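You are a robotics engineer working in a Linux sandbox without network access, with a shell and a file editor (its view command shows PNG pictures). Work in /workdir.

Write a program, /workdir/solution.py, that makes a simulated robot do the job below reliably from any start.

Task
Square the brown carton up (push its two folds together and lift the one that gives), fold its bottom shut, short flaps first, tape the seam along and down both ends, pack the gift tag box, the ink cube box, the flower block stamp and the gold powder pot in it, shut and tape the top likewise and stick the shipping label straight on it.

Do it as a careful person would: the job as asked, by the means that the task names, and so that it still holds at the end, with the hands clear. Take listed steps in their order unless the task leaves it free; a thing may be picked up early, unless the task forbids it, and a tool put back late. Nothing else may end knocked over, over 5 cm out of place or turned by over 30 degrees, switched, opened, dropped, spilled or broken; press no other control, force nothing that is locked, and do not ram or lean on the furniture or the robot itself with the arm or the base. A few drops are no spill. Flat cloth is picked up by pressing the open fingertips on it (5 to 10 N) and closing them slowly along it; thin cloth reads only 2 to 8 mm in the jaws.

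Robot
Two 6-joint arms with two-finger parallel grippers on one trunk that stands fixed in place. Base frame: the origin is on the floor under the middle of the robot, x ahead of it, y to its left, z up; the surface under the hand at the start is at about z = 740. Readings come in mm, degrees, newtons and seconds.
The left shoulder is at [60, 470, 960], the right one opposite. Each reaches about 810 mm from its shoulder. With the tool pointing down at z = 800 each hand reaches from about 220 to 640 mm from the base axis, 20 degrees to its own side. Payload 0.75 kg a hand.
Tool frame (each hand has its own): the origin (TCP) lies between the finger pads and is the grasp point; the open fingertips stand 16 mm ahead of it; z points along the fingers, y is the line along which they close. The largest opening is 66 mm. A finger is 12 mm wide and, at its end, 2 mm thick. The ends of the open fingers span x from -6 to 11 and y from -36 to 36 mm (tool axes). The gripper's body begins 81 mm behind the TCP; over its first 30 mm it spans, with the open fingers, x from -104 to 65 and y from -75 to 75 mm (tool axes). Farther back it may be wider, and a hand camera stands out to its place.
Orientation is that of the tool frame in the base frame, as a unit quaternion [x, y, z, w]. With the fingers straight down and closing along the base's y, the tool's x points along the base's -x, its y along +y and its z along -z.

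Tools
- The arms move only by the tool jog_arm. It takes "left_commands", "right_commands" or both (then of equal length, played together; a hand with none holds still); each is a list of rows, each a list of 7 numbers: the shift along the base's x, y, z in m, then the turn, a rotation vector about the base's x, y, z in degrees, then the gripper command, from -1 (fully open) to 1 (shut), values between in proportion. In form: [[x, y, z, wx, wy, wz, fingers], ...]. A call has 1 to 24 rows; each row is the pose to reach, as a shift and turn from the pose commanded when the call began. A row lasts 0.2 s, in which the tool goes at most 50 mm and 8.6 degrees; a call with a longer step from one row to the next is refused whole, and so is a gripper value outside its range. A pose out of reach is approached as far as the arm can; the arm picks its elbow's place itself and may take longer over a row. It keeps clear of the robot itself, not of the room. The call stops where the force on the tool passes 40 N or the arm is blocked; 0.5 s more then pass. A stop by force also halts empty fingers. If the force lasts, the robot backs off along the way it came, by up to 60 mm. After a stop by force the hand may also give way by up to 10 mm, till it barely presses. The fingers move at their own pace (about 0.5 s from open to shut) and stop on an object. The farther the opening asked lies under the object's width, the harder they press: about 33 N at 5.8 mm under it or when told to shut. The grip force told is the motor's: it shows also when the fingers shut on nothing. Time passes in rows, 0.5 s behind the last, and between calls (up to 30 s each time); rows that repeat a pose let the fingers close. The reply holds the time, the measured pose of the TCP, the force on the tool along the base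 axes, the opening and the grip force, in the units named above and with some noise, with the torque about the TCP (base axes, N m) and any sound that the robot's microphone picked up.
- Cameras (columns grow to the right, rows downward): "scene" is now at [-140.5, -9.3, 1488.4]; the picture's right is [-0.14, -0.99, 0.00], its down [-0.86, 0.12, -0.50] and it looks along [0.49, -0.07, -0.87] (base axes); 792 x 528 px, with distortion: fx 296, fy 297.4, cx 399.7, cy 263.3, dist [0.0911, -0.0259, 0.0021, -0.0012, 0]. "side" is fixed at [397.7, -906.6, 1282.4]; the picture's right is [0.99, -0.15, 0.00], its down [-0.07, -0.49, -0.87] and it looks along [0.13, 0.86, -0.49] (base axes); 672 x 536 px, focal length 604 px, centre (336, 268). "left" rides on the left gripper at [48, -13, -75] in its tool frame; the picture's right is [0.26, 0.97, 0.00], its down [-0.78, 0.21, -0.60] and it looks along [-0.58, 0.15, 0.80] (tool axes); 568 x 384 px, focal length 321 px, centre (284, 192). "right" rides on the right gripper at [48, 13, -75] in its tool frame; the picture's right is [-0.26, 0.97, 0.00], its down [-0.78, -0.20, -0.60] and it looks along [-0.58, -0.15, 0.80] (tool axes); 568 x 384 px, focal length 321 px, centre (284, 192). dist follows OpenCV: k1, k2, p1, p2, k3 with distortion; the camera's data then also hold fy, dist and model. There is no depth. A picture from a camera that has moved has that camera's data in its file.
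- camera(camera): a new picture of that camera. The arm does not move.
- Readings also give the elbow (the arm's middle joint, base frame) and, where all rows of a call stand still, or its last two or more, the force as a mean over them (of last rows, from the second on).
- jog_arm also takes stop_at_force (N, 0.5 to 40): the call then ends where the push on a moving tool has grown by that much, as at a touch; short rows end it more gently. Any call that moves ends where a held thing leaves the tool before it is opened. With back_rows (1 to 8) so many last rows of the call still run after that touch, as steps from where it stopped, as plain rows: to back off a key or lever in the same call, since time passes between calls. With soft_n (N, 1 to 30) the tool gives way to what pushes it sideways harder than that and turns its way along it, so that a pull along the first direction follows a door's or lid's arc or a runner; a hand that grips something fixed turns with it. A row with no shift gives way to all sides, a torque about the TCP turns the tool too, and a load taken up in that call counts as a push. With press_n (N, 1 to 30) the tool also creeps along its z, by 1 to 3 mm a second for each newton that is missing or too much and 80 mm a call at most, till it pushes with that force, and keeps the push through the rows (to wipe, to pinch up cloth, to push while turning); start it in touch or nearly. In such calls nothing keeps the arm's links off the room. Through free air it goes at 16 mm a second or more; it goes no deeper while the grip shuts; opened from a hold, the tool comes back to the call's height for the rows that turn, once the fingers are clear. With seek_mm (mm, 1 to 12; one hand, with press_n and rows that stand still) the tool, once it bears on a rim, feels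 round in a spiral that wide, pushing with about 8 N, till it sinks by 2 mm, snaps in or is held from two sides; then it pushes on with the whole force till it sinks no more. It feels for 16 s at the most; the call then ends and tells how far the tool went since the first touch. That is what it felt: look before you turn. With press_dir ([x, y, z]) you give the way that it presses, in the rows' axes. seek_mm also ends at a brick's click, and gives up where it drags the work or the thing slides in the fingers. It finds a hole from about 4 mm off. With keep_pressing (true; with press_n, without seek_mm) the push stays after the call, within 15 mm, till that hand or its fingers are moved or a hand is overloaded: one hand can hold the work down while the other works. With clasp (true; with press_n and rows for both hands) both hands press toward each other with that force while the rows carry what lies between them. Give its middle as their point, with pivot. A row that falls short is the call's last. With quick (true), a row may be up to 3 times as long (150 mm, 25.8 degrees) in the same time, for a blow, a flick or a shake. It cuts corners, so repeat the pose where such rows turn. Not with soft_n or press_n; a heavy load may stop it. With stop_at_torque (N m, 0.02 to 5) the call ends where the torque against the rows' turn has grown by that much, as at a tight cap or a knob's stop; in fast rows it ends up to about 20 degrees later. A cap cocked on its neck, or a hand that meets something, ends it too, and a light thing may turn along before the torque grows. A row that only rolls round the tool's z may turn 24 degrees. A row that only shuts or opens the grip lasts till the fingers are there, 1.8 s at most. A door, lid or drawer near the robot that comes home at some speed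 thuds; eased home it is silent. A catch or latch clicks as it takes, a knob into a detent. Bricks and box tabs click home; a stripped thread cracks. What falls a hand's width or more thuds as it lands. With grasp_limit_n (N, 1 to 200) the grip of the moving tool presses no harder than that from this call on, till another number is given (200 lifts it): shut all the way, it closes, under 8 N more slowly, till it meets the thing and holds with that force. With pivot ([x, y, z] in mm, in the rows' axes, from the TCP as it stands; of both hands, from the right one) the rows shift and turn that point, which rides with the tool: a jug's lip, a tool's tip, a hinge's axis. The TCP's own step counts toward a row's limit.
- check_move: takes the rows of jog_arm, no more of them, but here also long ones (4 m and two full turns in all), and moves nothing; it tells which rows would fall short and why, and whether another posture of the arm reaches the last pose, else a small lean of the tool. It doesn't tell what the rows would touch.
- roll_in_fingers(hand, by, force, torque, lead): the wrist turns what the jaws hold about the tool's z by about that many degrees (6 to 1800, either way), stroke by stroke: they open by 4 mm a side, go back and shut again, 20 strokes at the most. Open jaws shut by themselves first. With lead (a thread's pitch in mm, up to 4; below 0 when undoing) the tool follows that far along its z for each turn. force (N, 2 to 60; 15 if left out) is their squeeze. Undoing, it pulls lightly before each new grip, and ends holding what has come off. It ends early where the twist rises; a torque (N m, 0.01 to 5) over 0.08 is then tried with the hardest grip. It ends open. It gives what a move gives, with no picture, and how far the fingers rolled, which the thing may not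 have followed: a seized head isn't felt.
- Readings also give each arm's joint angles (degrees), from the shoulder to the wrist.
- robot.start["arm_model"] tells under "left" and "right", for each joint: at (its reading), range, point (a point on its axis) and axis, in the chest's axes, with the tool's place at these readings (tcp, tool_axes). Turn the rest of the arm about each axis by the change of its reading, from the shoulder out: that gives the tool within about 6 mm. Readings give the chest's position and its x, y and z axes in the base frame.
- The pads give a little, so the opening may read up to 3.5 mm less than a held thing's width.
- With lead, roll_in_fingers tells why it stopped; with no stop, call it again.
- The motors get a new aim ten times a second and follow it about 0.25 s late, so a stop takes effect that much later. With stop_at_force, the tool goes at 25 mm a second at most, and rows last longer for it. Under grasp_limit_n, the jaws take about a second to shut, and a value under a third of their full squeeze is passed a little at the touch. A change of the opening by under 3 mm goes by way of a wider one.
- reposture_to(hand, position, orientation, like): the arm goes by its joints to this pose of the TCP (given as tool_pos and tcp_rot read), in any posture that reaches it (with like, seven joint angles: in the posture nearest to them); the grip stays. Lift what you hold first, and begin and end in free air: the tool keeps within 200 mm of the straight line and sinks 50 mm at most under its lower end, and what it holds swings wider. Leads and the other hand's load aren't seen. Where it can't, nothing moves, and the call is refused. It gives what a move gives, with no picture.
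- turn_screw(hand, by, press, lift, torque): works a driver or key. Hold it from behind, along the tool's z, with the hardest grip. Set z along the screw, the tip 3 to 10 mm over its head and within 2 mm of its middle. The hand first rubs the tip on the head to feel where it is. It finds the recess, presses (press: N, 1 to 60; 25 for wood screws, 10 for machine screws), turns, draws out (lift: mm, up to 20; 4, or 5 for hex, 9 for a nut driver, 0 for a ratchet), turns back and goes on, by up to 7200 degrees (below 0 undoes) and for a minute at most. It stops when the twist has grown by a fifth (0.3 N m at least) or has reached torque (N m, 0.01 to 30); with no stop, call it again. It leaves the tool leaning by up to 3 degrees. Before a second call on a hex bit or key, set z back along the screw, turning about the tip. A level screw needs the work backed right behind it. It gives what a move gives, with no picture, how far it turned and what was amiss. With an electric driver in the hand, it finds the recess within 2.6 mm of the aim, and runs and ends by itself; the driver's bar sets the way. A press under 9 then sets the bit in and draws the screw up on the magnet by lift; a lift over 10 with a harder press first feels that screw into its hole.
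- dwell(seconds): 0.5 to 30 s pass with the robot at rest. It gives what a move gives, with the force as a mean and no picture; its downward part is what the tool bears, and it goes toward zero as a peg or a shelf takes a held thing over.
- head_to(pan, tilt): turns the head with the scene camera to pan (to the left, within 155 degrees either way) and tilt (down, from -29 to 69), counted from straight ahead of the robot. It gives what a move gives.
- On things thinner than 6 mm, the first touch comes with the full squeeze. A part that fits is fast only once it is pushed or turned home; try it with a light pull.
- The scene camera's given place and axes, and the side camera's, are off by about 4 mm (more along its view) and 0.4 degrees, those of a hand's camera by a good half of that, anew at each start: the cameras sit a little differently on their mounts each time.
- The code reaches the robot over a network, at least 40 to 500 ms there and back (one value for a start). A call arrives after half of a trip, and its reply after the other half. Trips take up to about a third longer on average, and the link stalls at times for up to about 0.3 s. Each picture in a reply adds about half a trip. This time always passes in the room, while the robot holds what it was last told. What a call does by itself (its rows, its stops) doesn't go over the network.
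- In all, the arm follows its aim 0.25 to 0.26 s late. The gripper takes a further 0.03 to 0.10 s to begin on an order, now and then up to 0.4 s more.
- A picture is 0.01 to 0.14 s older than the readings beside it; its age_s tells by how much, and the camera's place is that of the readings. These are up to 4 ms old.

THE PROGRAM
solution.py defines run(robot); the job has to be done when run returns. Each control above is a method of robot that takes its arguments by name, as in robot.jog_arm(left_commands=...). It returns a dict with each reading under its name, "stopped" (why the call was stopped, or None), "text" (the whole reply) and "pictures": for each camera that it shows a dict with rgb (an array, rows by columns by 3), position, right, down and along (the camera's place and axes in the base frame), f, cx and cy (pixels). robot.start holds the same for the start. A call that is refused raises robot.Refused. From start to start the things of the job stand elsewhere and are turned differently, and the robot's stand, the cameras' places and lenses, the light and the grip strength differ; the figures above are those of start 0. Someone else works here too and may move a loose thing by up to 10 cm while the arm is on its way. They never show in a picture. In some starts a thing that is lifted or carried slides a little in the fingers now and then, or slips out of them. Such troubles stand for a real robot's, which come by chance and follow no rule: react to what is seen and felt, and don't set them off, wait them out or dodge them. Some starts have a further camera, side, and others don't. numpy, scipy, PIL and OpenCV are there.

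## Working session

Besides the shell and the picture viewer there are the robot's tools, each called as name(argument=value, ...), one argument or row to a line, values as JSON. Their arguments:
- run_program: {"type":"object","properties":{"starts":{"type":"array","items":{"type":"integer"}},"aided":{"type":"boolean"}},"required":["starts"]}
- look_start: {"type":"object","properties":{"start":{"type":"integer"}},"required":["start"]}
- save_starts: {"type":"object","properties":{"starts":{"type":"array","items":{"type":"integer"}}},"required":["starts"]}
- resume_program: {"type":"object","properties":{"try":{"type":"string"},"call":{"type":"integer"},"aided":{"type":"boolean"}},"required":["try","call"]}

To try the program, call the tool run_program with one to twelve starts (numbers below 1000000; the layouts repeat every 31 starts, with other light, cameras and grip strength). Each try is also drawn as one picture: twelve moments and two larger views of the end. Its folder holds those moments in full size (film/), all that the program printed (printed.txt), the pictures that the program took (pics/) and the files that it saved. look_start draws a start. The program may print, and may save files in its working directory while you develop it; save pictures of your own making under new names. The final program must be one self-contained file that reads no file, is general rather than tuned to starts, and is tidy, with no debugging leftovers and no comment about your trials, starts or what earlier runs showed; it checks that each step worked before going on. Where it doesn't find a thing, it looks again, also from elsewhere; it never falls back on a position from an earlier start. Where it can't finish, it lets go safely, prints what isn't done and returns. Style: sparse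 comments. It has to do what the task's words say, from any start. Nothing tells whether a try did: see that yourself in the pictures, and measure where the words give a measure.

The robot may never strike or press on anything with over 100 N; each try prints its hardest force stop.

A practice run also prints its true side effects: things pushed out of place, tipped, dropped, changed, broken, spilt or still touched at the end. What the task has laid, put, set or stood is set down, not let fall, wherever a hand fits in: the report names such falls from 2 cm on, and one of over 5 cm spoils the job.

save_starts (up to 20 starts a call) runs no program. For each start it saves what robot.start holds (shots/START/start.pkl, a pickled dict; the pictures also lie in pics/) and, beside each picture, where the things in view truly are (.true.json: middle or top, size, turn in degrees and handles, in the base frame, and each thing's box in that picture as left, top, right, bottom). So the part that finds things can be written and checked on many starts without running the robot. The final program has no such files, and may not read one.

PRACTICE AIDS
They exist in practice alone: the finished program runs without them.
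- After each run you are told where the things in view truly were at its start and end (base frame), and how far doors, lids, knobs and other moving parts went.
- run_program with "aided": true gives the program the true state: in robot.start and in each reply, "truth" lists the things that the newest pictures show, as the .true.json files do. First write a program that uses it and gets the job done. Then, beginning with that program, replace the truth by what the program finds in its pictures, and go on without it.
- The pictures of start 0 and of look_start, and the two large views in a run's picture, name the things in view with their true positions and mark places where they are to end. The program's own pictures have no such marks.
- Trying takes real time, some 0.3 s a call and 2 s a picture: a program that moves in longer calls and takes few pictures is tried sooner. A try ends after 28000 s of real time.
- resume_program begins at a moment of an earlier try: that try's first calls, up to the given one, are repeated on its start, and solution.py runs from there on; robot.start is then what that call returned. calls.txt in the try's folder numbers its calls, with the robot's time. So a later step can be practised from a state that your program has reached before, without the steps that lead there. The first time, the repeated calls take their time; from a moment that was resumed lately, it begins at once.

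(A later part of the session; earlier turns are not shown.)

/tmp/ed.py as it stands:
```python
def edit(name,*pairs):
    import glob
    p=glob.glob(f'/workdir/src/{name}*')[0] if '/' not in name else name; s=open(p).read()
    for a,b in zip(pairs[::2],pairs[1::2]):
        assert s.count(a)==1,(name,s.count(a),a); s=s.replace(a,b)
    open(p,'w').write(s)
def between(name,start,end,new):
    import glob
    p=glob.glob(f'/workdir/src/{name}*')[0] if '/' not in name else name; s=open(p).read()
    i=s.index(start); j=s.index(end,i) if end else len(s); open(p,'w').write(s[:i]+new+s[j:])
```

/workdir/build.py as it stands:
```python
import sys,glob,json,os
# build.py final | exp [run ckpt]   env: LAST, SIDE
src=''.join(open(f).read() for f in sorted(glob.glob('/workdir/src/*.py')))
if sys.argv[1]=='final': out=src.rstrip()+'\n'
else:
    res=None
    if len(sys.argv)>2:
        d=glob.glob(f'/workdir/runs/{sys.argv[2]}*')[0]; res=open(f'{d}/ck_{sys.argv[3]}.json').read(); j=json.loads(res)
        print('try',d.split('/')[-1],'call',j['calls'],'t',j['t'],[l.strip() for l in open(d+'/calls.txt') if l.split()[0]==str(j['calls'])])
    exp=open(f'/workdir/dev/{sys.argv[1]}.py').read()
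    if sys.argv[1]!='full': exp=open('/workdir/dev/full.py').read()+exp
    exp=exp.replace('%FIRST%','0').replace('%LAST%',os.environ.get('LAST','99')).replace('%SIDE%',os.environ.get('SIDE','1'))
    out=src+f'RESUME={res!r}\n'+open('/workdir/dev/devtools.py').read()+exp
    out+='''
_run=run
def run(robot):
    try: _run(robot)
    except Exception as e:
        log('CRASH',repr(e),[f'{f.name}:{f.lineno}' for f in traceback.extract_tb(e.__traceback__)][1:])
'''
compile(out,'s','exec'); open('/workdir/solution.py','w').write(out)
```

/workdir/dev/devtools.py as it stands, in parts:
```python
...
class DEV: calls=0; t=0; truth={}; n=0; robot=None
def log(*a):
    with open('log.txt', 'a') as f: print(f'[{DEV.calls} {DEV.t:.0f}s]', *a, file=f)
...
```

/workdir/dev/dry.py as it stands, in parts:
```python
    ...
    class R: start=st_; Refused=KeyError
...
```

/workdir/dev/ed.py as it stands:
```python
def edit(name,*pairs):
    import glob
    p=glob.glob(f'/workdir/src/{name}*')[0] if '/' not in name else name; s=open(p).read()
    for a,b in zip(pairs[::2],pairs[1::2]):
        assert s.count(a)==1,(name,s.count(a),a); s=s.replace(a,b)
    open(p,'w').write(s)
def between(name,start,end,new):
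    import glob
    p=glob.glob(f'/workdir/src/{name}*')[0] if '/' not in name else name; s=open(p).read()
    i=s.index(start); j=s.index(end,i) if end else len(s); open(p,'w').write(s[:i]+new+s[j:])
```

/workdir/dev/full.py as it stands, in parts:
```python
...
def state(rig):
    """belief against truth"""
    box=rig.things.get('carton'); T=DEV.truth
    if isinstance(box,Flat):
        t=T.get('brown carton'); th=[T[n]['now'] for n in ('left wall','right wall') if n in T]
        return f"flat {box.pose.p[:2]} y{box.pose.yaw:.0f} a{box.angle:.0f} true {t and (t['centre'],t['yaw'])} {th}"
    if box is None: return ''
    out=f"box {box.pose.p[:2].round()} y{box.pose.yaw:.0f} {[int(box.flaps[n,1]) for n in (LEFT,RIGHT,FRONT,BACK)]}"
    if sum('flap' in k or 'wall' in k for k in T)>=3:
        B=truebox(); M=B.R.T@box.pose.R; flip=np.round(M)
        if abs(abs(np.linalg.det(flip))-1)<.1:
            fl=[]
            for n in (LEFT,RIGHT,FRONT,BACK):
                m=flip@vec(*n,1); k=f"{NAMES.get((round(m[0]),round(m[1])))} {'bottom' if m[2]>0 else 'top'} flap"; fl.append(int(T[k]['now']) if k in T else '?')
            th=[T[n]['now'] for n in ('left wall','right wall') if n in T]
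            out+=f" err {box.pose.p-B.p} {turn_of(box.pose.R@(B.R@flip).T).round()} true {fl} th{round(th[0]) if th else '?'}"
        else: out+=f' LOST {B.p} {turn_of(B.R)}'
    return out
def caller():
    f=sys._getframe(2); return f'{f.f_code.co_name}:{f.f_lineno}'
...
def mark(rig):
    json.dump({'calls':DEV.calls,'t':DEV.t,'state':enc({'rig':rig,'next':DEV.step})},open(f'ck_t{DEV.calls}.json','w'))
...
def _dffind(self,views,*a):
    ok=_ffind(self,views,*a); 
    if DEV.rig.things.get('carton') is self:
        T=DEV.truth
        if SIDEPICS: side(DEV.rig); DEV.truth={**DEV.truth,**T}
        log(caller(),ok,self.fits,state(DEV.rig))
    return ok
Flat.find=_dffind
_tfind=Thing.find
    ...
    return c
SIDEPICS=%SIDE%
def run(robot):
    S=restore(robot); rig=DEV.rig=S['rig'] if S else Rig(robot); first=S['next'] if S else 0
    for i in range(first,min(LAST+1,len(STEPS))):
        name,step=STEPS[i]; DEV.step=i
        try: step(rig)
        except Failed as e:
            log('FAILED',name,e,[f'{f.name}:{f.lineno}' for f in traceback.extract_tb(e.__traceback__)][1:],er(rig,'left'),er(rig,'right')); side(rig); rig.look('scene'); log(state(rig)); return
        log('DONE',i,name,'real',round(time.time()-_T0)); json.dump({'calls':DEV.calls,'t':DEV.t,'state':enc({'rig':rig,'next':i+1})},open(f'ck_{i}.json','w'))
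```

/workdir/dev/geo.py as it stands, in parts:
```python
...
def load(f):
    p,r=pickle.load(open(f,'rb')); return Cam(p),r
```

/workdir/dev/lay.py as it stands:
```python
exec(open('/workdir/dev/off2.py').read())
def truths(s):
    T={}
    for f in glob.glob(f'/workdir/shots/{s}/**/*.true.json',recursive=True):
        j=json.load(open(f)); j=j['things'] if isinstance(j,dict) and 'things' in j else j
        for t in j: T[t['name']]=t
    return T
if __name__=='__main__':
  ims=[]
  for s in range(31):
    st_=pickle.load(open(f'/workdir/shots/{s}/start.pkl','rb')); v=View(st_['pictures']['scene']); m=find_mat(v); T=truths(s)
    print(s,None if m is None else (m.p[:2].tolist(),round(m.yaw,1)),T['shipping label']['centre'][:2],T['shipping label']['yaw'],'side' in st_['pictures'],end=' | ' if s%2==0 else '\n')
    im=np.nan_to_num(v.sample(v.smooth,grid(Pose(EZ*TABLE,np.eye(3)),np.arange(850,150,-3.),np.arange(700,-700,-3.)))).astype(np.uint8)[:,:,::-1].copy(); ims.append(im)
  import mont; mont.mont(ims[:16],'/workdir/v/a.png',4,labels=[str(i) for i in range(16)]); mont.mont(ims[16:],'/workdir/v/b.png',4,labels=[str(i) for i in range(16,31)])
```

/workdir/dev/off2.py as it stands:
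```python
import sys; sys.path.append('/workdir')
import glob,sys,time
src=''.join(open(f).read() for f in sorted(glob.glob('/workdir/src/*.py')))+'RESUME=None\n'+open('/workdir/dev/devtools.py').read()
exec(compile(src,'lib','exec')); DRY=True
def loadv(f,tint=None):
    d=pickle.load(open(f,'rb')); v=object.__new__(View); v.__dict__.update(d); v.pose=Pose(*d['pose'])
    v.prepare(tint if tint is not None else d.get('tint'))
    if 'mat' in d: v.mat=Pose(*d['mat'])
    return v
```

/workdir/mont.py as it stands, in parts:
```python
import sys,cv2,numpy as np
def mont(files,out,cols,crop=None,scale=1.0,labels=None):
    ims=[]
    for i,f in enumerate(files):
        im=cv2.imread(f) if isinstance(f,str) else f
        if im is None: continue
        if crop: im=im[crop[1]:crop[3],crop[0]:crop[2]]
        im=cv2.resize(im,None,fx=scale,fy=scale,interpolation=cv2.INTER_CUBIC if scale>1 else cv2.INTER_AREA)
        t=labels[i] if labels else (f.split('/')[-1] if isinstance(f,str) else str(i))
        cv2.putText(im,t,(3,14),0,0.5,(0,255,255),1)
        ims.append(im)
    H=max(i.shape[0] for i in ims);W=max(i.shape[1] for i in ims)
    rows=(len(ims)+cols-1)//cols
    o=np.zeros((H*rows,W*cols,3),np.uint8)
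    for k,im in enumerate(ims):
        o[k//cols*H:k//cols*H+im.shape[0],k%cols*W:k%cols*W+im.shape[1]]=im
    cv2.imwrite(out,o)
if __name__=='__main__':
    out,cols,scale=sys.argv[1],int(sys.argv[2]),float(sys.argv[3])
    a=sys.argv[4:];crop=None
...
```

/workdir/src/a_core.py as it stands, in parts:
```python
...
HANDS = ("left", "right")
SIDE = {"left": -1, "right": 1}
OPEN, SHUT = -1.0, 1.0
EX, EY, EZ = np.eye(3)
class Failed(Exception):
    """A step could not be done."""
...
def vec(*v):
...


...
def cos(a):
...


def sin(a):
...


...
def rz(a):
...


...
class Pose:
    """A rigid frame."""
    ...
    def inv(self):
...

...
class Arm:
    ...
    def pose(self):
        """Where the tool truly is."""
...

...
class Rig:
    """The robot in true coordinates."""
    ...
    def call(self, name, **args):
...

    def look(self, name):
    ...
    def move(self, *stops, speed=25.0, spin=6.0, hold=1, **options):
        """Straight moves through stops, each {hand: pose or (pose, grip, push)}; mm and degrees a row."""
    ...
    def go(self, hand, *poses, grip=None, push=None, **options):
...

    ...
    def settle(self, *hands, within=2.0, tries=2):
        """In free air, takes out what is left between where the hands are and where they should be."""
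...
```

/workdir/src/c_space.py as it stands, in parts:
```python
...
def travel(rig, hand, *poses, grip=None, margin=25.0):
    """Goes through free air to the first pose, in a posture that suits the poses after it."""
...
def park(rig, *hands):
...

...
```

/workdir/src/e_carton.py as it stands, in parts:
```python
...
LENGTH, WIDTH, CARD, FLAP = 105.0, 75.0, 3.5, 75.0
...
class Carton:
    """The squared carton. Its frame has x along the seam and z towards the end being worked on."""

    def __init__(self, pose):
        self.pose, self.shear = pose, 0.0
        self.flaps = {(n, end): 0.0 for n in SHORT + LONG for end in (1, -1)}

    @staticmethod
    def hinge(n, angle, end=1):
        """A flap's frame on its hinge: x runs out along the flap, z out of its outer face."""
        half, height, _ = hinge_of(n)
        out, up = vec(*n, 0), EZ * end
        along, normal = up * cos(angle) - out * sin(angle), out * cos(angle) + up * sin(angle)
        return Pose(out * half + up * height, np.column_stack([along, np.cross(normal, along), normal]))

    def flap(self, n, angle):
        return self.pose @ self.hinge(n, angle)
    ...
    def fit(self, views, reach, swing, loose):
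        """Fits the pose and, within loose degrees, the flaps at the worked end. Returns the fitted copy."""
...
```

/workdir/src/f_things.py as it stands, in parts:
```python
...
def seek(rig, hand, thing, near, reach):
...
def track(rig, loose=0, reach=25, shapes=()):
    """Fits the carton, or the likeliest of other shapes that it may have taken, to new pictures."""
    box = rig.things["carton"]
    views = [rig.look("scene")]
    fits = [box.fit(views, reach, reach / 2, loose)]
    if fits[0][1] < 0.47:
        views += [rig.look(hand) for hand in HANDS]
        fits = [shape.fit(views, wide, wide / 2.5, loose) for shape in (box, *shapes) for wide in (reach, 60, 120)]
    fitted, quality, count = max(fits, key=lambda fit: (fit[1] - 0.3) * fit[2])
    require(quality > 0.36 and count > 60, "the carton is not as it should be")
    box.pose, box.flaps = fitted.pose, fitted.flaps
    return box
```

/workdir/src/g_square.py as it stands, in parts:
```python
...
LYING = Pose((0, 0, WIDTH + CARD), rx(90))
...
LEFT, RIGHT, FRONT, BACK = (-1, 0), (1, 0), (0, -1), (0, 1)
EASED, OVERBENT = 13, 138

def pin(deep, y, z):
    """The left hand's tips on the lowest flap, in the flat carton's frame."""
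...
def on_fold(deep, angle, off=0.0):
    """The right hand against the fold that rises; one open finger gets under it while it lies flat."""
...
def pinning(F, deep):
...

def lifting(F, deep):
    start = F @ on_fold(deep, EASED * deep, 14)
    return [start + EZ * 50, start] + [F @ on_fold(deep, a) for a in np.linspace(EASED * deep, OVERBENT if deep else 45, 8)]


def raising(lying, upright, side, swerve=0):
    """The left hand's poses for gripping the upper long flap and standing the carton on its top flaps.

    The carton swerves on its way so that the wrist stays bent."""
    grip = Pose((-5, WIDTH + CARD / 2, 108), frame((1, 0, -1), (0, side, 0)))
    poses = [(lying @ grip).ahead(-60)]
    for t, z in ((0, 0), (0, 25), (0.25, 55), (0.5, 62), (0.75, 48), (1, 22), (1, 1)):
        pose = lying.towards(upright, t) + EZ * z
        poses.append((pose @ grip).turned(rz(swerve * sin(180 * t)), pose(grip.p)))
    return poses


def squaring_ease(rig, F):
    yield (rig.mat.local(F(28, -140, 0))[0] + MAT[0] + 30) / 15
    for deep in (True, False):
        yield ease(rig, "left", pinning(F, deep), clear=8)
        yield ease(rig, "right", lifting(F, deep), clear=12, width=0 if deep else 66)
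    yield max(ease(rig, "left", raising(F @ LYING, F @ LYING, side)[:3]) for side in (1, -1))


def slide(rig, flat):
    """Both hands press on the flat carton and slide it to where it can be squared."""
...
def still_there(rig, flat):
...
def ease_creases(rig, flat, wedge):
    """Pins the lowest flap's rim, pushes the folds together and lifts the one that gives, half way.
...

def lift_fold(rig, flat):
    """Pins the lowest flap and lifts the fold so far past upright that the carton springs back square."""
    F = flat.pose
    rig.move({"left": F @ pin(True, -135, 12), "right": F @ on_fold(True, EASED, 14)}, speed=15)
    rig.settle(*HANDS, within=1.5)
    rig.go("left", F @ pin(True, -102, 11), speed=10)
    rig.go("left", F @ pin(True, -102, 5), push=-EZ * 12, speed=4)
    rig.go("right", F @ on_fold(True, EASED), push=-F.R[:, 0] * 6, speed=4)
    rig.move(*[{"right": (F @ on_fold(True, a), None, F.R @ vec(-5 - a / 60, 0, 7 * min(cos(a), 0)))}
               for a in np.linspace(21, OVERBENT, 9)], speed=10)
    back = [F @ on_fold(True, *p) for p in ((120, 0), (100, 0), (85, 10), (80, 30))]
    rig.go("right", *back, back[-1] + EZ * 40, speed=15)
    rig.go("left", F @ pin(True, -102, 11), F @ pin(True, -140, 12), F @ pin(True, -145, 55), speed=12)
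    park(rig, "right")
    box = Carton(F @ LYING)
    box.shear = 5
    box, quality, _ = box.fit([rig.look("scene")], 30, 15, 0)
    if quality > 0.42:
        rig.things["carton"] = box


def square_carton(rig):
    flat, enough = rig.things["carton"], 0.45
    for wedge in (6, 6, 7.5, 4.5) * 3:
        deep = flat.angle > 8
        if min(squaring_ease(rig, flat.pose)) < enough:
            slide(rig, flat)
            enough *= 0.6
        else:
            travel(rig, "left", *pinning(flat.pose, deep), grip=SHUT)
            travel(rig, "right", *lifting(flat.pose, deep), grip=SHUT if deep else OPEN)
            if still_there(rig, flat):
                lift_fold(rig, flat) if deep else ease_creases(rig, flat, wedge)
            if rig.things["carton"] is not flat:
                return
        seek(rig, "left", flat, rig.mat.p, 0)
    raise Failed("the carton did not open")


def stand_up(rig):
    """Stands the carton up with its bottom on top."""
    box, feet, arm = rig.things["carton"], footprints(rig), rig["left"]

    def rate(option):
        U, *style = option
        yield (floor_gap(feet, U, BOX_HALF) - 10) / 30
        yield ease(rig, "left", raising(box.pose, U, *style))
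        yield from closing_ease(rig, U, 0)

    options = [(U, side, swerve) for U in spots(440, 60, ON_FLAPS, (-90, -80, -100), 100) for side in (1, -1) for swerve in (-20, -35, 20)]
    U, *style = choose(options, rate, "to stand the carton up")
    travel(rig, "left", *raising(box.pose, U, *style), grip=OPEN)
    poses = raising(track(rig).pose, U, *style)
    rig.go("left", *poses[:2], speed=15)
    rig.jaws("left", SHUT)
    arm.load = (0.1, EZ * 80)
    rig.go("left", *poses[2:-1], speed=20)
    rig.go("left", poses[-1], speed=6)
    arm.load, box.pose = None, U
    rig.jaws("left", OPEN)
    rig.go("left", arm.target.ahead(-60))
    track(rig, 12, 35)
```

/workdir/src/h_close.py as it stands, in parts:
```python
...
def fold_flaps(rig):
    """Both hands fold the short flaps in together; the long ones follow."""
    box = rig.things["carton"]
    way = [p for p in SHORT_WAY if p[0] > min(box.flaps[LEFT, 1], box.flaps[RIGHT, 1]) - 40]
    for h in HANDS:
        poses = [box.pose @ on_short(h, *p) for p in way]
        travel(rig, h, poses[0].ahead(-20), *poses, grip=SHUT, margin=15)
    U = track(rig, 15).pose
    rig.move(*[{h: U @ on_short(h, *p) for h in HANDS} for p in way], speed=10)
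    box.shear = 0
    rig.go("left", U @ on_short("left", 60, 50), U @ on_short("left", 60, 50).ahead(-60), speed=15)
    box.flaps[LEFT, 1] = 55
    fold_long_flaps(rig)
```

View /workdir/runs/063_start1/film.png

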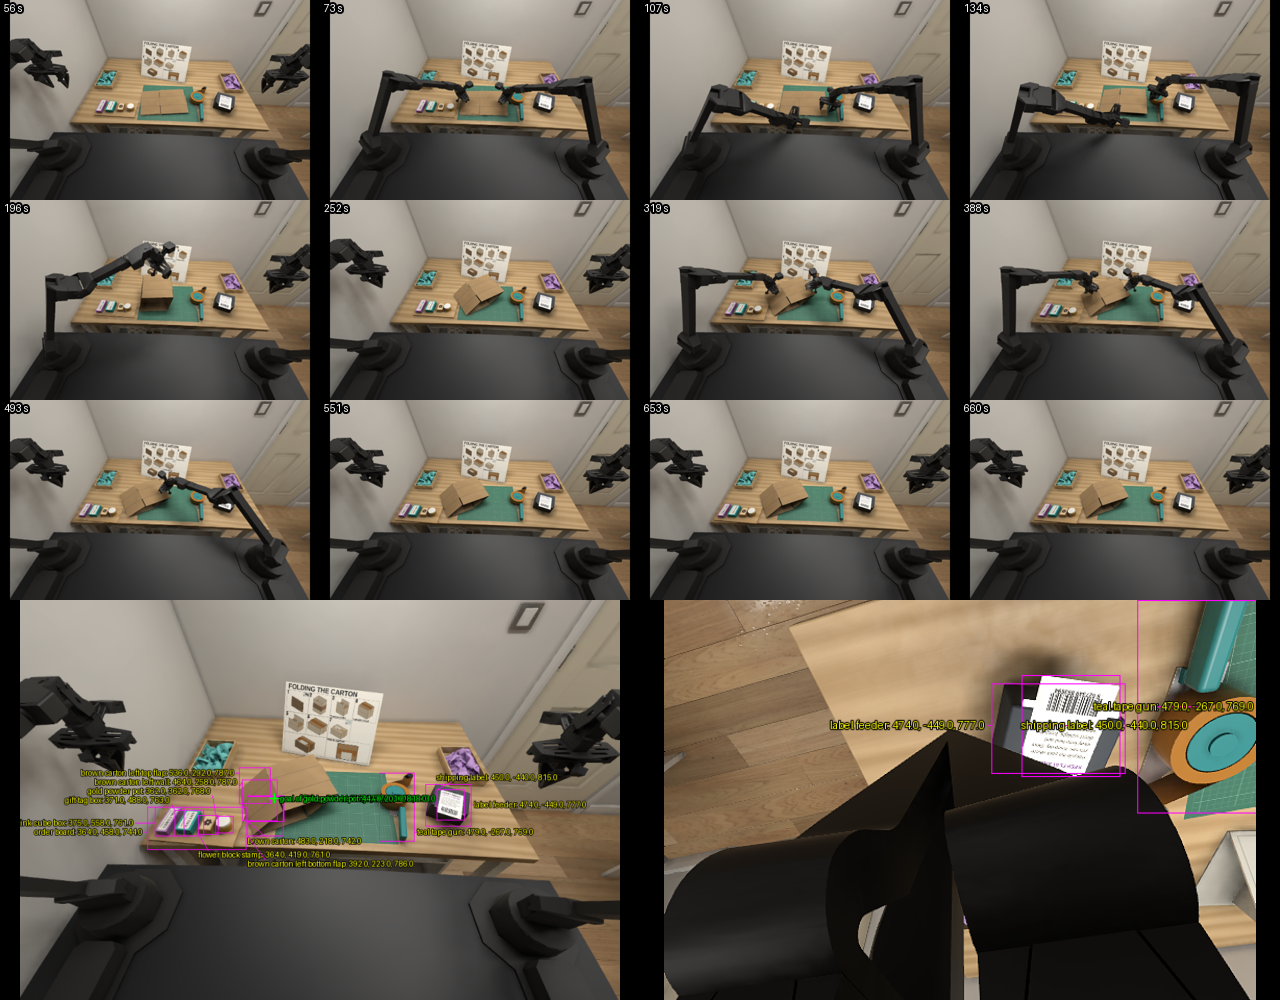

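```bash
cd /workdir; python3 mont.py v/a.png 3 1.6 230,150,560,380 runs/063_start1/v084_scene.jpg runs/063_start1/v085_scene.jpg runs/063_start1/v086_side.jpg; cat src/d_match.py; cat dev/devtools.py | head -120; sed -n 70,90p runs/063_start1/calls.txt | cut -c1-100
```

```text
# ---------------------------------------------------------------- fitting wire models to pictures

DIRECTIONS = 12


def wire(*corners, step=9.0):
    """Short pieces of line along a run of corners, as pairs of points."""
    pieces = []
    for a, b in zip(np.array(corners, float), np.array(corners[1:], float)):
        count = max(1, round(np.linalg.norm(b - a) / step))
        middles = a + (b - a) * ((np.arange(count) + 0.5) / count)[:, None]
        pieces.append(np.stack([middles, middles + unit(b - a)], 1))
    return np.concatenate(pieces)


def rectangle(x, y, z, step=9.0):
    return wire((-x, -y, z), (x, -y, z), (x, y, z), (-x, y, z), (-x, -y, z), step=step)


def circle(x, y, z, radius):
    return wire(*[(x + radius * cos(a), y + radius * sin(a), z) for a in range(0, 361, 15)], step=99)


def hidden(P, eye, blocks):
    """Whether a block stands between the points and the eye."""
    out = np.zeros(P.shape[:-1], bool)
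    for pose, half in blocks:
        start = pose.local(P)
        ray = pose.local(eye) - start + 1e-6
        ray /= np.linalg.norm(ray, axis=-1, keepdims=True)
        a, b = (half - 1.5 - start) / ray, (1.5 - half - start) / ray
        out |= np.maximum(np.minimum(a, b).max(-1), 5) < np.maximum(a, b).min(-1)
    return out


class Edges:
    """How far each pixel round a place is from an edge of each direction; NaN where an arm is in the way."""

    def __init__(self, view, middle, radius, near):
        self.view = view
        depth = max(view.pose.local(middle)[2], 60)
        self.zoom = 2 if view.focal[0] / depth < 0.7 else 1
        span = radius * view.focal[0] / depth * 1.3
        size = np.array(view.rgb.shape[1::-1])
        self.corner = np.clip(view.project(middle) - span, 0, size - 16).astype(int)
        (x0, y0), (x1, y1) = self.corner, np.clip(view.project(middle) + span, self.corner + 16, size).astype(int)

        def part(image):
            return cv2.resize(image[y0:y1, x0:x1].astype(np.float32), None, fx=self.zoom, fy=self.zoom,
                              interpolation=cv2.INTER_CUBIC)

        colour = np.clip(part(view.smooth), 0, None)
        light = cv2.GaussianBlur(np.log(colour + 80), (0, 0), 1.1)
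        dx, dy = (cv2.Sobel(light, -1, *order) * self.zoom * 180 for order in ((1, 0), (0, 1)))
        edge = cv2.Canny(dx.astype(np.int16), dy.astype(np.int16), 22, 33, L2gradient=True) > 0
        strong = np.hypot(dx, dy).max(2) > 60
        angle = np.degrees(np.arctan2(2 * (dx * dy).sum(2), (dx * dx - dy * dy).sum(2))) / 2
        grey = (colour.max(2) < 95) & (colour.max(2) < 1.22 * colour.min(2) + 3)
        arm = cv2.morphologyEx(grey.astype(np.uint8), cv2.MORPH_OPEN, disc(3 * self.zoom + 1))
        arm = cv2.dilate(arm, disc(4 * self.zoom + 1)) > 0
        arm &= near != "white"
        if near is not None:
            edge &= cv2.dilate((part(view.colour(near)) > 0.5).astype(np.uint8), disc(2 * self.zoom + 3)) > 0
        maps = [[cv2.distanceTransform((~(chosen & ~arm & (np.abs(wrap(angle - k * 180 / DIRECTIONS, 180)) < 15)))
                                       .astype(np.uint8), cv2.DIST_L2, 3) for k in range(DIRECTIONS)]
                for chosen in (edge & strong, edge)]
        self.maps = np.where(arm[..., None], np.nan, np.moveaxis(maps, 0, -1))
        self.maps[:, [0, -1]] = self.maps[:, :, [0, -1]] = np.nan

    def pixels(self, P):
        return (self.view.project(P) - self.corner + 0.5) * self.zoom

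    def misses(self, pieces, shifts, plane):
        """For each shift of the pieces in a plane, their distances in mm to edges that run as they do."""
        P = pieces[:, 0]
        uv = self.pixels(P)
        run = self.pixels(pieces[:, 1]) - uv
        direction = np.round(np.arctan2(run[:, 0], -run[:, 1]) * DIRECTIONS / np.pi).astype(int) % DIRECTIONS
        slope = np.array([self.pixels(P + 8 * e) - self.pixels(P - 8 * e) for e in plane.T[:2]], np.float32) / 16
        height, width = self.maps.shape[1:3]
        u = np.clip(uv[:, 0].astype(np.float32) + shifts @ slope[..., 0], 0, width - 1).astype(np.int32)
        v = np.clip(uv[:, 1].astype(np.float32) + shifts @ slope[..., 1], 0, height - 1).astype(np.int32)
        scale = np.maximum(self.view.pose.local(P)[:, 2], 30) / self.view.focal[0] / self.zoom
        return self.maps[direction, v, u] * scale.astype(np.float32)[:, None]


class Part:
    """A piece of a model in one or more shapes, each with its wires' weights and its cost."""

    def __init__(self, shapes, weights=1.0, costs=0.0, blocks=()):
        self.shapes, self.blocks = np.array(shapes), blocks
        self.weights = np.broadcast_to(weights, self.shapes.shape[:2])
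        self.costs = np.broadcast_to(costs, len(self.shapes))


def match(edges, pose, parts, reach, swing, plane=WORLD.R):
    """Slides and turns a model in a plane till it lies on the edges.

    Returns its pose, each part's shape, the share of the wires in sight that are matched, and their number."""
    step, start = max(reach / 10, 2.5), pose
    radius = max(np.linalg.norm(part.shapes, axis=-1).max() for part in parts) * 0.7
    while True:
        tolerance = 1.2 * step + 2.2
        offsets = np.arange(-(reach // step), reach // step + 1) * step
        shifts = np.array([(x, y) for x in offsets for y in offsets if np.hypot(x, y) <= reach * 1.15], np.float32)
        turn_step = np.degrees(step / radius) * 1.2
        best = None
        seen = [[part.weights * ~hidden(part.shapes[:, :, 0], pose.local(e.view.pose.p), part.blocks)
                 for part in parts] for e in edges]
        for angle in np.arange(-(swing // turn_step), swing // turn_step + 1) * turn_step:
            trial = Pose(pose.p, plane @ rz(angle) @ plane.T @ pose.R)
            total = -np.linalg.norm(shifts + (pose.p - start.p) @ plane[:, :2], axis=1) * 0.01
            choices = []
            for i, part in enumerate(parts):
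                hits, count = np.zeros((2, len(shifts), len(part.shapes)))
                for e, weights in zip(edges, seen):
                    which = np.nonzero(weights[i])
                    miss = e.misses(trial(part.shapes[which]), shifts, plane)
                    spread = (np.eye(len(part.shapes))[which[0]] * weights[i][which][:, None]).astype(np.float32)
                    near = np.fmax(1 - (miss / tolerance) ** 2, 0)
                    hits += np.maximum(near[..., 0], near[..., 1] * 0.6) @ spread
                    count += (miss[..., 0] >= 0) @ spread
                score = hits - 0.3 * count - part.costs
                total = total + score.max(1)
                choices.append((score.argmax(1), hits, count))
            k = total.argmax()
            if best is None or total[k] > best[0]:
                best = (total[k], trial + plane[:, :2] @ shifts[k], [c[k] for c, _, _ in choices],
                        sum(h[k, c[k]] for c, h, _ in choices), sum(n[k, c[k]] for c, _, n in choices))
        _, pose, shapes, hits, count = best
        if step < 1:
            return pose, shapes, hits / (count + 1), count
        reach, swing, step = 1.6 * step, 1.6 * turn_step, step / 2.6


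def search(view, z, pattern, yaws, near, reach):
    """The best place at height z for a pattern: regions, each with the colour it has or, with "not", lacks."""
    offsets = np.arange(-(reach // 3) - 60, reach // 3 + 61) * 3.0
    points = grid(Pose((near[0], near[1], z), np.eye(3)), offsets, offsets)
    X, Y = np.meshgrid(*[np.arange(-180, 181, 3.0)] * 2, indexing="ij")
    within = np.hypot(*np.meshgrid(offsets, offsets)) <= reach
    maps, best = {}, (-1, None)
    for yaw in yaws:
        score = within * 1.0
        for colour, region in pattern(X * cos(yaw) + Y * sin(yaw), Y * cos(yaw) - X * sin(yaw)):
            if colour not in maps:
                maps[colour] = np.nan_to_num(view.sample(view.colour(colour), points))
            rim = 60 - np.abs(np.argwhere(region) - 60).max()
            kernel = (region / region.sum())[rim:121 - rim, rim:121 - rim]
            score = score * np.clip(cv2.filter2D(maps[colour], -1, kernel), 0, 1)
        i, j = np.unravel_index(score.argmax(), score.shape)
        if score[i, j] > best[0]:
            best = (score[i, j], Pose(points[i, j], rz(yaw)))
    return best


# ---- development only
import pickle, json, time, base64, traceback
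np.set_printoptions(precision=1, suppress=True, linewidth=170)
_T0 = time.time()
class DEV: calls=0; t=0; truth={}; n=0; robot=None
def log(*a):
    with open('log.txt', 'a') as f: print(f'[{DEV.calls} {DEV.t:.0f}s]', *a, file=f)
_call = Rig.call
def _dcall(self, name, **args):
    try: r = _call(self, name, **args)
    except Exception as e:
        log('REFUSED', name, e); raise
    if name != 'check_move': DEV.calls += 1
    DEV.t = r.get('t', DEV.t)
    if r.get('truth') is not None: DEV.truth = {t['name'].replace('brown carton ', ''): t for t in r['truth']}
    if name != 'camera':
        for l in r['text'].split('\n'):
            k = l.split(':')[0]
            if not (k.startswith(('left_', 'right_', 'chest', 'head pan')) or k == 't' or 'joints allow' in k): log('  text:', l[:260])
    return r
Rig.call = _dcall
_look = Rig.look
def _dlook(self, name):
    if DRY: return
    v = _look(self, name); w = copy.copy(v); del w.smooth, w.green, w.brown
    d = dict(w.__dict__); d['pose'] = (v.pose.p, v.pose.R); d.pop('on_tool', None); d['truth'] = DEV.truth
    d['arms'] = {h: (self[h].pose.p, self[h].pose.R, self[h].width, self[h].q) for h in HANDS}
    if self.mat is not None: d['mat'] = (self.mat.p, self.mat.R)
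    pickle.dump(d, open(f'v{DEV.calls:03d}_{name}.pkl', 'wb')); cv2.imwrite(f'v{DEV.calls:03d}_{name}.jpg', v.rgb[:, :, ::-1], [1, 92])
    return v
Rig.look = _dlook
def side(rig):
    try: p = rig.call('camera', camera='side')['pictures']['side']
    except Exception: return
    cv2.imwrite(f'v{DEV.calls:03d}_side.jpg', p['rgb'][:, :, ::-1], [1, 92])
def st(rig, h):
    a = rig[h]; return f"{h[0]} p{a.pose.p} err{a.pose.p-a.target.p} {turn_of(a.pose.R@a.target.R.T)} F{a.force} w{a.width}"
def tr(*names):
    out = []
    for n, t in DEV.truth.items():
        if names and not any(k in n for k in names): continue
        out.append(f"{n}={t['now']:.0f}" if 'now' in t else f"{n}@{t.get('centre', t.get('top'))} y{t.get('yaw')} t{t.get('tilt')}")
    return '; '.join(out)
def enc(o):
    if isinstance(o, np.ndarray): return {'__a': o.tolist()}
    if isinstance(o, (np.floating, np.integer, np.bool_)): return o.item()
    if isinstance(o, dict): return {'__d': [[k, enc(v)] for k, v in o.items()]}
    if isinstance(o, tuple): return {'__t': [enc(v) for v in o]}
    if isinstance(o, list): return [enc(v) for v in o]
    if o is DEV.robot: return {'__r': 0}
    if isinstance(o, View): return None
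    if hasattr(o, '__dict__'): return {'__o': type(o).__name__, 'v': enc(o.__dict__)}
    return o
def tup(k): return tuple(map(tup,k)) if isinstance(k,list) else k
def dec(o):
    if isinstance(o, list): return [dec(v) for v in o]
    if not isinstance(o, dict): return o
    if '__a' in o: return np.array(o['__a'])
    if '__d' in o: return {tup(k): dec(v) for k, v in o['__d']}
    if '__t' in o: return tuple(dec(v) for v in o['__t'])
    if '__r' in o: return DEV.robot
    x = object.__new__(globals()[o['__o']]); x.__dict__.update(dec(o['v']))
    return x
def ckpt(name, state):
    json.dump({'calls': DEV.calls, 't': DEV.t, 'state': enc(state)}, open(f'ck_{name}.json', 'w')); log('CKPT', name, 'real', round(time.time() - _T0))
def restore(robot):
    DEV.robot = robot
    if RESUME is None: return None
    r = json.loads(RESUME); DEV.calls, DEV.t = r['calls'], r['t']; S=dec(r['state'])
    return S
DRY=False
def er(rig,h):
    a=rig[h]; return f"{h[0]}e{a.pose.p-a.target.p} F{np.round(a.force).astype(int)}"
NAMES={(1,0):'right',(-1,0):'left',(0,1):'back',(0,-1):'front'}
def truebox():
    """box frame from truth of the walls' flaps (Z towards the bottom)"""
    T=DEV.truth; P=[];Q=[]
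    for n,q in (('brown carton',(0,-76.7,0)),('back wall',(0,76.7,0)),('left wall',(-106.7,0,0)),('right wall',(106.7,0,0))):
        if n in T: P.append(T[n]['centre']); Q.append(q)
    for e,s in (('bottom',1),('top',-1)):
        for n,q in (('front',(0,-75,46*s)),('back',(0,75,46*s)),('left',(-105,0,42*s)),('right',(105,0,42*s))):
            if f'{n} {e} flap' in T: P.append(T[f'{n} {e} flap']['pivot']); Q.append(q)
    P,Q=np.array(P,float),np.array(Q,float); u,_,v=np.linalg.svd((P-P.mean(0)).T@(Q-Q.mean(0))); R=u@np.diag([1,1,np.linalg.det(u@v)])@v
    return Pose(P.mean(0)-R@Q.mean(0),R)
70 134.5 s camera
71 134.8 s camera
72 153.8 s camera
73 155.9 s jog_arm
74 157.1 s jog_arm
75 158.3 s jog_arm
76 160.1 s jog_arm
77 161.6 s jog_arm
78 163.4 s jog_arm
79 169.0 s jog_arm
80 171.5 s jog_arm
81 175.5 s jog_arm
82 178.5 s jog_arm
83 182.9 s jog_arm
84 183.2 s camera
85 184.0 s camera
86 189.9 s camera
87 195.7 s jog_arm
88 197.3 s jog_arm
89 197.5 s camera
90 203.8 s camera
```

View /workdir/v/a.png

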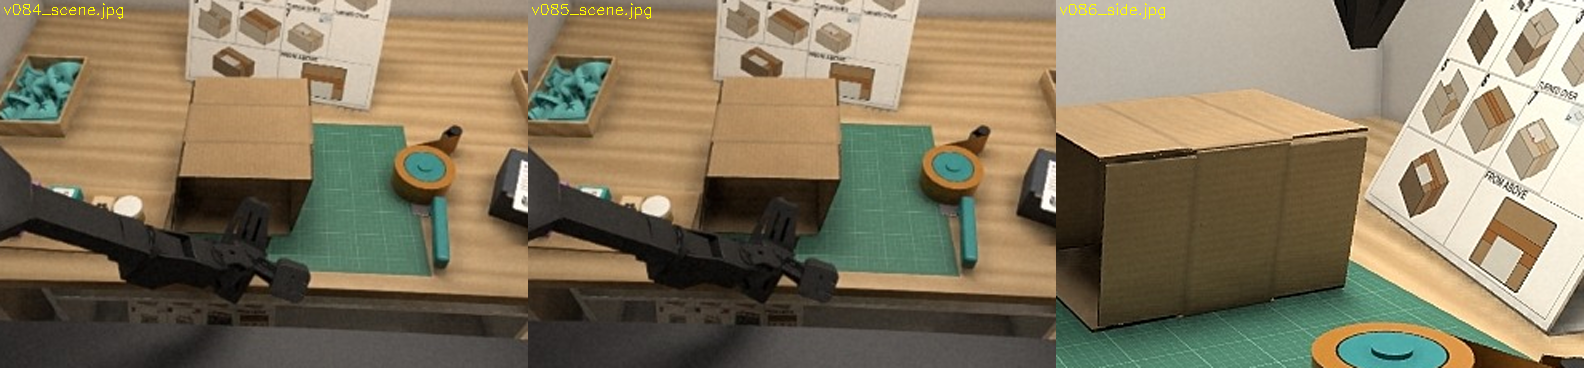

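```bash
cd /workdir/dev; python3 - <<'E'
from ed import *
edit('e_','''    def __init__(self, pose):
        self.pose, self.shear = pose, 0.0''','''    def __init__(self, pose, shear=0.0):
        self.pose, self.shear = pose, shear''')
between('g_','def lifting(','def raising(','''def lifting(F, angle):
    deep = angle > GAPING
    angles = np.linspace(angle, OVERBENT, 8) if deep else np.linspace(0, 45, 8)
    start = F @ on_fold(deep, angles[0], 14)
    return [start + EZ * 50, start] + [F @ on_fold(deep, a) for a in angles]


''')
edit('g_','EASED, OVERBENT = 13, 138','GAPING, EASED, OVERBENT = 8, 13, 138','lifting(F, deep), clear=12','lifting(F, EASED * deep), clear=12')
between('g_','def lift_fold(','def stand_up(','''def lift_fold(rig, flat):
    """Pins the lowest flap and holds the fold so far past upright that the carton springs back square."""
    F, start = flat.pose, max(EASED, flat.angle - 3)
    rig.move({"left": F @ pin(True, -135, 12), "right": F @ on_fold(True, start, 14)}, speed=15)
    rig.settle(*HANDS, within=1.5)
    rig.go("left", F @ pin(True, -102, 11), speed=10)
    rig.go("left", F @ pin(True, -102, 5), push=-EZ * 12, speed=4)
    rig.go("right", F @ on_fold(True, start), push=-F.R[:, 0] * 6, speed=4)
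    rig.move(*[{"right": (F @ on_fold(True, a), None, F.R @ vec(-5 - a / 60, 0, 7 * min(cos(a), 0)))}
               for a in np.linspace(start, OVERBENT, 10)[1:]], speed=10)
    rig.call("dwell", seconds=10)
    back = [F @ on_fold(True, *p) for p in ((120, 0), (100, 0), (85, 10), (70, 20))]
    rig.go("right", *back, back[-1] + EZ * 50, speed=15)
    rig.go("left", F @ pin(True, -102, 11), F @ pin(True, -140, 12), F @ pin(True, -165, 55), speed=12)
    flat.angle = 80
    park(rig, *HANDS)
    views = [rig.look("scene")]
    fits = [Carton(F @ LYING + F.R[:, 0] * WIDTH * sin(a), a).fit(views, 35, 12, 0) for a in range(-4, 33, 4)]
    box, quality, _ = max(fits, key=lambda fit: fit[1])
    if quality < 0.42:
        flat.angle = 45
        seek(rig, "left", flat, rig.mat.p, 0)
    elif box.shear > 14:
        flat.pose, flat.angle = box.pose @ LYING.inv() - box.pose.R[:, 0] * WIDTH * sin(box.shear), 90 - box.shear
    else:
        rig.things["carton"] = box


def square_carton(rig):
    flat, enough = rig.things["carton"], 0.45
    for wedge in (6, 6, 7.5, 4.5) * 3:
        deep = flat.angle > GAPING
        if flat.angle < 22 and min(squaring_ease(rig, flat.pose)) < enough:
            slide(rig, flat)
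            enough *= 0.6
        else:
            travel(rig, "left", *pinning(flat.pose, deep), grip=SHUT)
            travel(rig, "right", *lifting(flat.pose, flat.angle), grip=SHUT if deep else OPEN)
            if flat.angle > 55 or still_there(rig, flat):
                lift_fold(rig, flat) if deep else ease_creases(rig, flat, wedge)
        if rig.things["carton"] is not flat:
            return
        if flat.angle < 55:
            seek(rig, "left", flat, rig.mat.p, 0)
    raise Failed("the carton did not open")


''')
edit('g_','''        flat.angle = 45
        seek(rig, "left", flat, rig.mat.p, 0)
''','''        flat.angle = 45
''')
E
cd ..; cat > dev/t1.py <<'E'
exec(open('/workdir/dev/tt.py').read())
v=loadview('/workdir/runs/063_start1/v084_scene.pkl') if 'loadview' in globals() else None
print([k for k in globals() if 'load' in k or 'view' in k.lower()])
E
cat dev/tt.py | head -40
```

```text
exec(open('/workdir/dev/tc.py').read())
exec(open('/workdir/dev/lay.py').read().split("if __name__")[0].split('\n',1)[1])
def truepose(th,T):
    if isinstance(th,Gun):
        t=T.get('teal tape gun'); return t and Pose(Pose((*t['centre'][:2],769),rz(t['yaw']))(-93.5,-17.5,0),rz(t['yaw']))
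    if isinstance(th,Flat): t=T.get('brown carton'); return t and Pose((*t['centre'][:2],740),rz(t['yaw']))
    t=T.get(th.name)
    return t and Pose((*t['centre'][:2],th.z),rz(t['yaw']+(90 if isinstance(th,Label) else 0)))
def err(th,T):
    p=truepose(th,T)
    if p is None: return None
    return np.r_[(th.pose.p-p.p)[:2],0 if getattr(th,'round',0) else wrap(th.pose.yaw-p.yaw,180 if isinstance(th,Good) else 360)]
def drawt(v,th,im,pose=None,z=2,col=(0,255,255)):
    pose=pose or th.pose; W=th.wires()[:,0]; W=W[~hidden(W,pose.local(v.pose.p),th.solids())]
    for u in (v.project(pose(W))+.5)*z: cv2.circle(im,tuple(u.astype(int)),1,col,-1)
def runtruth(s):
    T=truths(s)
    for f in sorted(glob.glob(f'/workdir/runs/058_start{s}/v*.pkl')): T.update(pickle.load(open(f,'rb'))['truth'])
    return T
```

```bash
cd /workdir; cat dev/tc.py | head -30; cat > dev/t1.py <<'E'
exec(open('/workdir/dev/tt.py').read())
v=load('/workdir/runs/063_start1/v084_scene.pkl'); v=v[0] if isinstance(v,tuple) else v
F=Pose((502.3,73.9,740),rz(-92))
for a in range(-4,33,4):
    t=time.time(); b,q,n=Carton(F @ LYING + F.R[:, 0] * WIDTH * sin(a), a).fit([v],35,12,0); G=b.pose @ LYING.inv() - b.pose.R[:, 0] * WIDTH * sin(a); print(a,round(q,2),n,G.p,G.yaw,round(time.time()-t,1))
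E
python3 dev/t1.py
```

```text
exec(open('/workdir/dev/off2.py').read())
import mont
def truecarton(T):
    DEV.truth=T; B=truebox(); flip=rx(180) if B.R[2,2]<-0.7 else np.eye(3)
    box=Carton(Pose(B.p,B.R@flip))
    for (n,end) in box.flaps:
        m=flip@vec(*n,end); k=f"{NAMES[round(m[0]),round(m[1])]} {'bottom' if m[2]>0 else 'top'} flap"
        box.flaps[n,end]=T[k]['now'] if k in T else (90. if (end<0 and B.p[2]<800) or (end>0 and n[0] and B.R[2,2]**2>.5) else 0.)
    return box
def draw(v,box,col=(0,255,255),im=None,z=2):
    if im is None: im=cv2.resize(v.rgb[:,:,::-1],None,fx=z,fy=z,interpolation=cv2.INTER_CUBIC)
    pl=box.plates()
    for k,(p,h) in pl.items():
        W=p(rectangle(h[0],h[1],0,4))[:,0]; W=W[~hidden(W,box.pose.local(v.pose.p),[b for kk,b in pl.items() if kk!=k])]
        for u in (v.project(box.pose(W))+.5)*z: cv2.circle(im,tuple(u.astype(int)),0,col,-1)
    return im
def crop(v,im,p,r=170,z=2):
    c=(v.project(p)*z).astype(int); return im[max(c[1]-r,0):c[1]+r,max(c[0]-r,0):c[0]+r]

def cases(runs):
    rng=np.random.default_rng(0); out=[]
    for p in runs:
        T={}
        for f in sorted(glob.glob(f'/workdir/runs/{p}*/v*_scene.pkl')):
            v=loadv(f); T={**{k:t for k,t in T.items() if 'flap' in k},**v.truth}
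            if sum('flap' in k for k in v.truth)<4: continue
            box=truecarton(v.truth); DEV.truth=T; b2=truecarton(T); box.flaps=b2.flaps; up=abs(box.pose.R[2,2])
            if not (up>0.997 or abs(box.pose.R[2,1])>0.998): continue
            prior=copy.deepcopy(box); R=box.pose.R
            prior.pose=Pose(box.pose.p+vec(*rng.uniform(-18,18,2),0),rz(rng.uniform(-8,8))@R)Traceback (most recent call last):
  File "/workdir/dev/t1.py", line 2, in <module>
    v=load('/workdir/runs/063_start1/v084_scene.pkl'); v=v[0] if isinstance(v,tuple) else v
      ^^^^
NameError: name 'load' is not defined. Did you mean: 'loadv'?
```

```bash
cd /workdir; sed -i 's/v=load(/v=loadv(/' dev/t1.py; python3 dev/t1.py
```

```text
-4 0.41 216.0 [514.7  46.5 740. ] -89.3223249889047 0.4
0 0.41 217.0 [514.4  58.  740. ] -89.84788112694154 0.3
4 0.39 203.0 [514.2  69.1 740. ] -89.48321533291902 0.6
8 0.47 196.0 [514.5  79.9 740. ] -89.64052004040386 0.3
12 0.56 197.0 [514.8  89.3 740. ] -89.40504295464463 0.3
16 0.45 198.0 [514.  100.8 740. ] -89.29823897018304 0.3
20 0.41 196.0 [512.2 109.4 740. ] -88.11422563723616 0.3
24 0.33 200.0 [516.8 116.4 740. ] -90.91659426024647 0.3
28 0.23 207.0 [513.9  88.7 740. ] -90.66620227119341 0.3
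32 0.25 219.0 [514.   93.6 740. ] -89.47787819443028 0.3
```

```bash
cd /workdir/dev; python3 - <<'E'
from ed import *
edit('e_','''    def __init__(self, pose, shear=0.0):
        self.pose, self.shear = pose, shear''','''    def __init__(self, pose, shear):
        self.pose, self.shear, self.locked = pose, shear, False''',
'''    @staticmethod
    def hinge(''','''    def leanings(self):
        """The carton may lean a little more or less until folded flaps hold it square."""
        out = [copy.copy(self) for _ in range(1 if self.locked else 3)]
        for box, more in zip(out, (0, -4, 4)):
            box.shear += more
        return out

    @staticmethod
    def hinge(''')
edit('f_','fits = [box.fit(views, reach, reach / 2, loose)]\n    if fits[0][1] < 0.47:','fits = [shape.fit(views, reach, reach / 2, loose) for shape in box.leanings()]\n    if max(fit[1] for fit in fits) < 0.47:',
'box.pose, box.flaps = fitted.pose, fitted.flaps','box.pose, box.flaps, box.shear = fitted.pose, fitted.flaps, fitted.shear')
edit('h_','    box.shear = 0\n','    box.shear, box.locked = 0, True\n')
s=open('tc.py').read().replace('box=Carton(Pose(B.p,B.R@flip))','box=Carton(Pose(B.p,B.R@flip),0)'); open('tc.py','w').write(s)
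s=open('full.py').read()
s=s.replace('''y{box.pose.yaw:.0f} {[int''','''y{box.pose.yaw:.0f} s{box.shear} {[int''')
s=s.replace('''        log(caller(),ok,self.fits,state(DEV.rig))
''','''        log(caller(),ok,self.fits,state(DEV.rig))
        if ok and 'genexpr' in caller(): mark(DEV.rig)
''')
s=s.replace("SIDEPICS=%SIDE%","""SIDEPICS=%SIDE%
MAXC=%MAXC%
_mcall=Rig.call
class Enough(Exception): pass
def _gcall(self,name,**a):
    if DEV.calls>MAXC: raise Enough()
    return _mcall(self,name,**a)
Rig.call=_gcall""")
open('full.py','w').write(s)
s=open('../build.py').read().replace(".replace('%SIDE%'",".replace('%MAXC%',os.environ.get('MAXC','900')).replace('%SIDE%'"); open('../build.py','w').write(s)
E
cd ..; N=4 python3 dev/dry.py 1 27 2>&1 | sed 's/np.float64//g'; MAXC=190 LAST=3 python3 build.py full 060_start1_ 0 2>/dev/null || MAXC=190 LAST=3 python3 build.py full 060_start1 0; ls -d runs/060_start1*
```

```text
1 mat [496. -28.] F [486.  75.] -84 [90, 735] 4s
    lift_fold:1588 r:tape gun -1
27 mat [512. 120.] F [447. 225.] -81 [91, 753] 5s
    to square the carton #25 [0.5, 1.0, 0.7, 0.5, 1.0, 1.0, 1.0]
    lift_fold:1598 l:room -2
try 060_start1 call 34 t 55.8 ['34 56.0 s camera']
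runs/060_start1
runs/060_start12
```

```bash
cd /workdir; sed -i 's/pin(True, -165, 55)/pin(True, -150, 60)/' src/g_square.py; sed -i "s|glob.glob(f'/workdir/runs/{sys.argv\[2\]}\*')\[0\]|sorted(glob.glob(f'/workdir/runs/{sys.argv[2]}*'))[0]|" build.py; MAXC=190 LAST=3 python3 build.py full 060_start1 0
```

```text
try 060_start1 call 34 t 55.8 ['34 56.0 s camera']
```

resume_program(
  try="060_start1",
  call=34,
  aided=true,
)

```text
start 1: the program ran to its end; ended at 340 s after 109 calls; force stops 0; side effects: wc carton left bottom is still touched; wc carton back bottom is still touched; wc carton front bottom is still touched; picture: runs/064_start1/film.png
truly, at the start (base frame, mm): brown carton middle [486.0, 75.0, 742.0], turned -84.0 degrees; gift tag box middle [414.0, 386.0, 763.0], turned 177.0 degrees; brown carton inside top [446.0, 71.0, 818.0], turned -84.0 degrees; ink cube box middle [417.0, 456.0, 761.0], turned 177.0 degrees; flower block stamp middle [410.0, 312.0, 761.0], turned 177.0 degrees; gold powder pot middle [407.0, 240.0, 768.0], turned 177.0 degrees; shipping label middle [450.0, -440.0, 815.0], turned -112.0 degrees; brown carton back bottom flap middle [417.0, -82.0, 751.0], turned to 0.0 degrees (shut 90.0, open 0.0); brown carton right bottom flap middle [424.0, -112.0, 744.0], turned to -0.0 degrees (shut 90.0, open 0.0); brown carton front bottom flap middle [402.0, 67.0, 742.0], turned to 0.0 degrees (shut 90.0, open 0.0); brown carton left bottom flap middle [403.0, 97.0, 748.0], turned to 0.0 degrees (shut 90.0, open 0.0); brown carton back wall middle [500.0, -74.0, 751.0], turned to 178.0 degrees (shut 90.0, open 0.0); brown carton right wall middle [503.0, -104.0, 744.0], turned to 2.0 degrees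 (shut 90.0, open 0.0); brown carton left wall middle [483.0, 105.0, 748.0], turned to 2.0 degrees (shut 90.0, open 0.0); brown carton back top flap middle [584.0, -66.0, 751.0], turned to 0.0 degrees (shut 90.0, open 0.0); order board middle [412.0, 348.0, 744.0], turned 177.0 degrees
truly, at the end (base frame, mm): brown carton middle [368.0, 44.0, 861.0], turned -94.0 degrees; gift tag box middle [413.0, 389.0, 763.0], turned 178.0 degrees; ink cube box middle [416.0, 459.0, 761.0], turned 178.0 degrees; flower block stamp middle [410.0, 315.0, 761.0], turned 178.0 degrees; gold powder pot middle [407.0, 264.0, 768.0], turned 173.0 degrees; shipping label middle [450.0, -440.0, 815.0], turned -112.0 degrees; brown carton left bottom flap middle [448.0, 105.0, 895.0], turned to 102.7 degrees (shut 90.0, open 0.0); brown carton front bottom flap middle [390.0, 42.0, 938.0], turned to 35.4 degrees (shut 90.0, open 0.0); brown carton right wall middle [437.0, -71.0, 861.0], turned to 88.0 degrees (shut 90.0, open 0.0); brown carton right bottom flap middle [441.0, -33.0, 903.0], turned to 89.5 degrees (shut 90.0, open 0.0); brown carton back bottom flap middle [483.0, 31.0, 910.0], turned to 85.6 degrees (shut 90.0, open 0.0); brown carton front top flap middle [367.0, 44.0, 778.0], turned to -1.5 degrees (shut 90.0, open 0.0); brown carton back wall middle [521.0, 28.0, 861.0], turned to 92.0 degrees (shut 90.0, open 0.0); brown carton right top flap middle [437.0, -71.0, 781.0], turned to -0.0 degrees (shut 90.0, open 0.0); brown carton back top flap middle [517.0, 28.0, 778.0], turned to 5.4 degrees (shut 90.0, open 0.0); teal tape gun middle [478.0, -268.0, 769.0], turned -7.0 degrees
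truly, parts that move: brown carton back bottom flap turns from 90 (shut) to 0 (open) degrees: 0 at the start, -2.2 to 85.6 on the way, 85.6 at the end; brown carton right bottom flap turns from 90 (shut) to 0 (open) degrees: -0 at the start, -0.7 to 100.6 on the way, 89.5 at the end; brown carton front bottom flap turns from 90 (shut) to 0 (open) degrees: 0 at the start, -3 to 70.6 on the way, 35.4 at the end; brown carton left bottom flap turns from 90 (shut) to 0 (open) degrees: 0 at the start, -0.5 to 102.7 on the way, 102.7 at the end; brown carton back wall turns from 90 (shut) to 0 (open) degrees: 178 at the start, 45 to 178 on the way, 92 at the end; brown carton right wall turns from 90 (shut) to 0 (open) degrees: 2 at the start, 2 to 135 on the way, 88 at the end; brown carton left wall turns from 90 (shut) to 0 (open) degrees: 2 at the start, 2 to 135 on the way, 88 at the end; brown carton back top flap turns from 90 (shut) to 0 (open) degrees: 0 at the start, -0.3 to 5.4 on the way, 5.4 at the end
```

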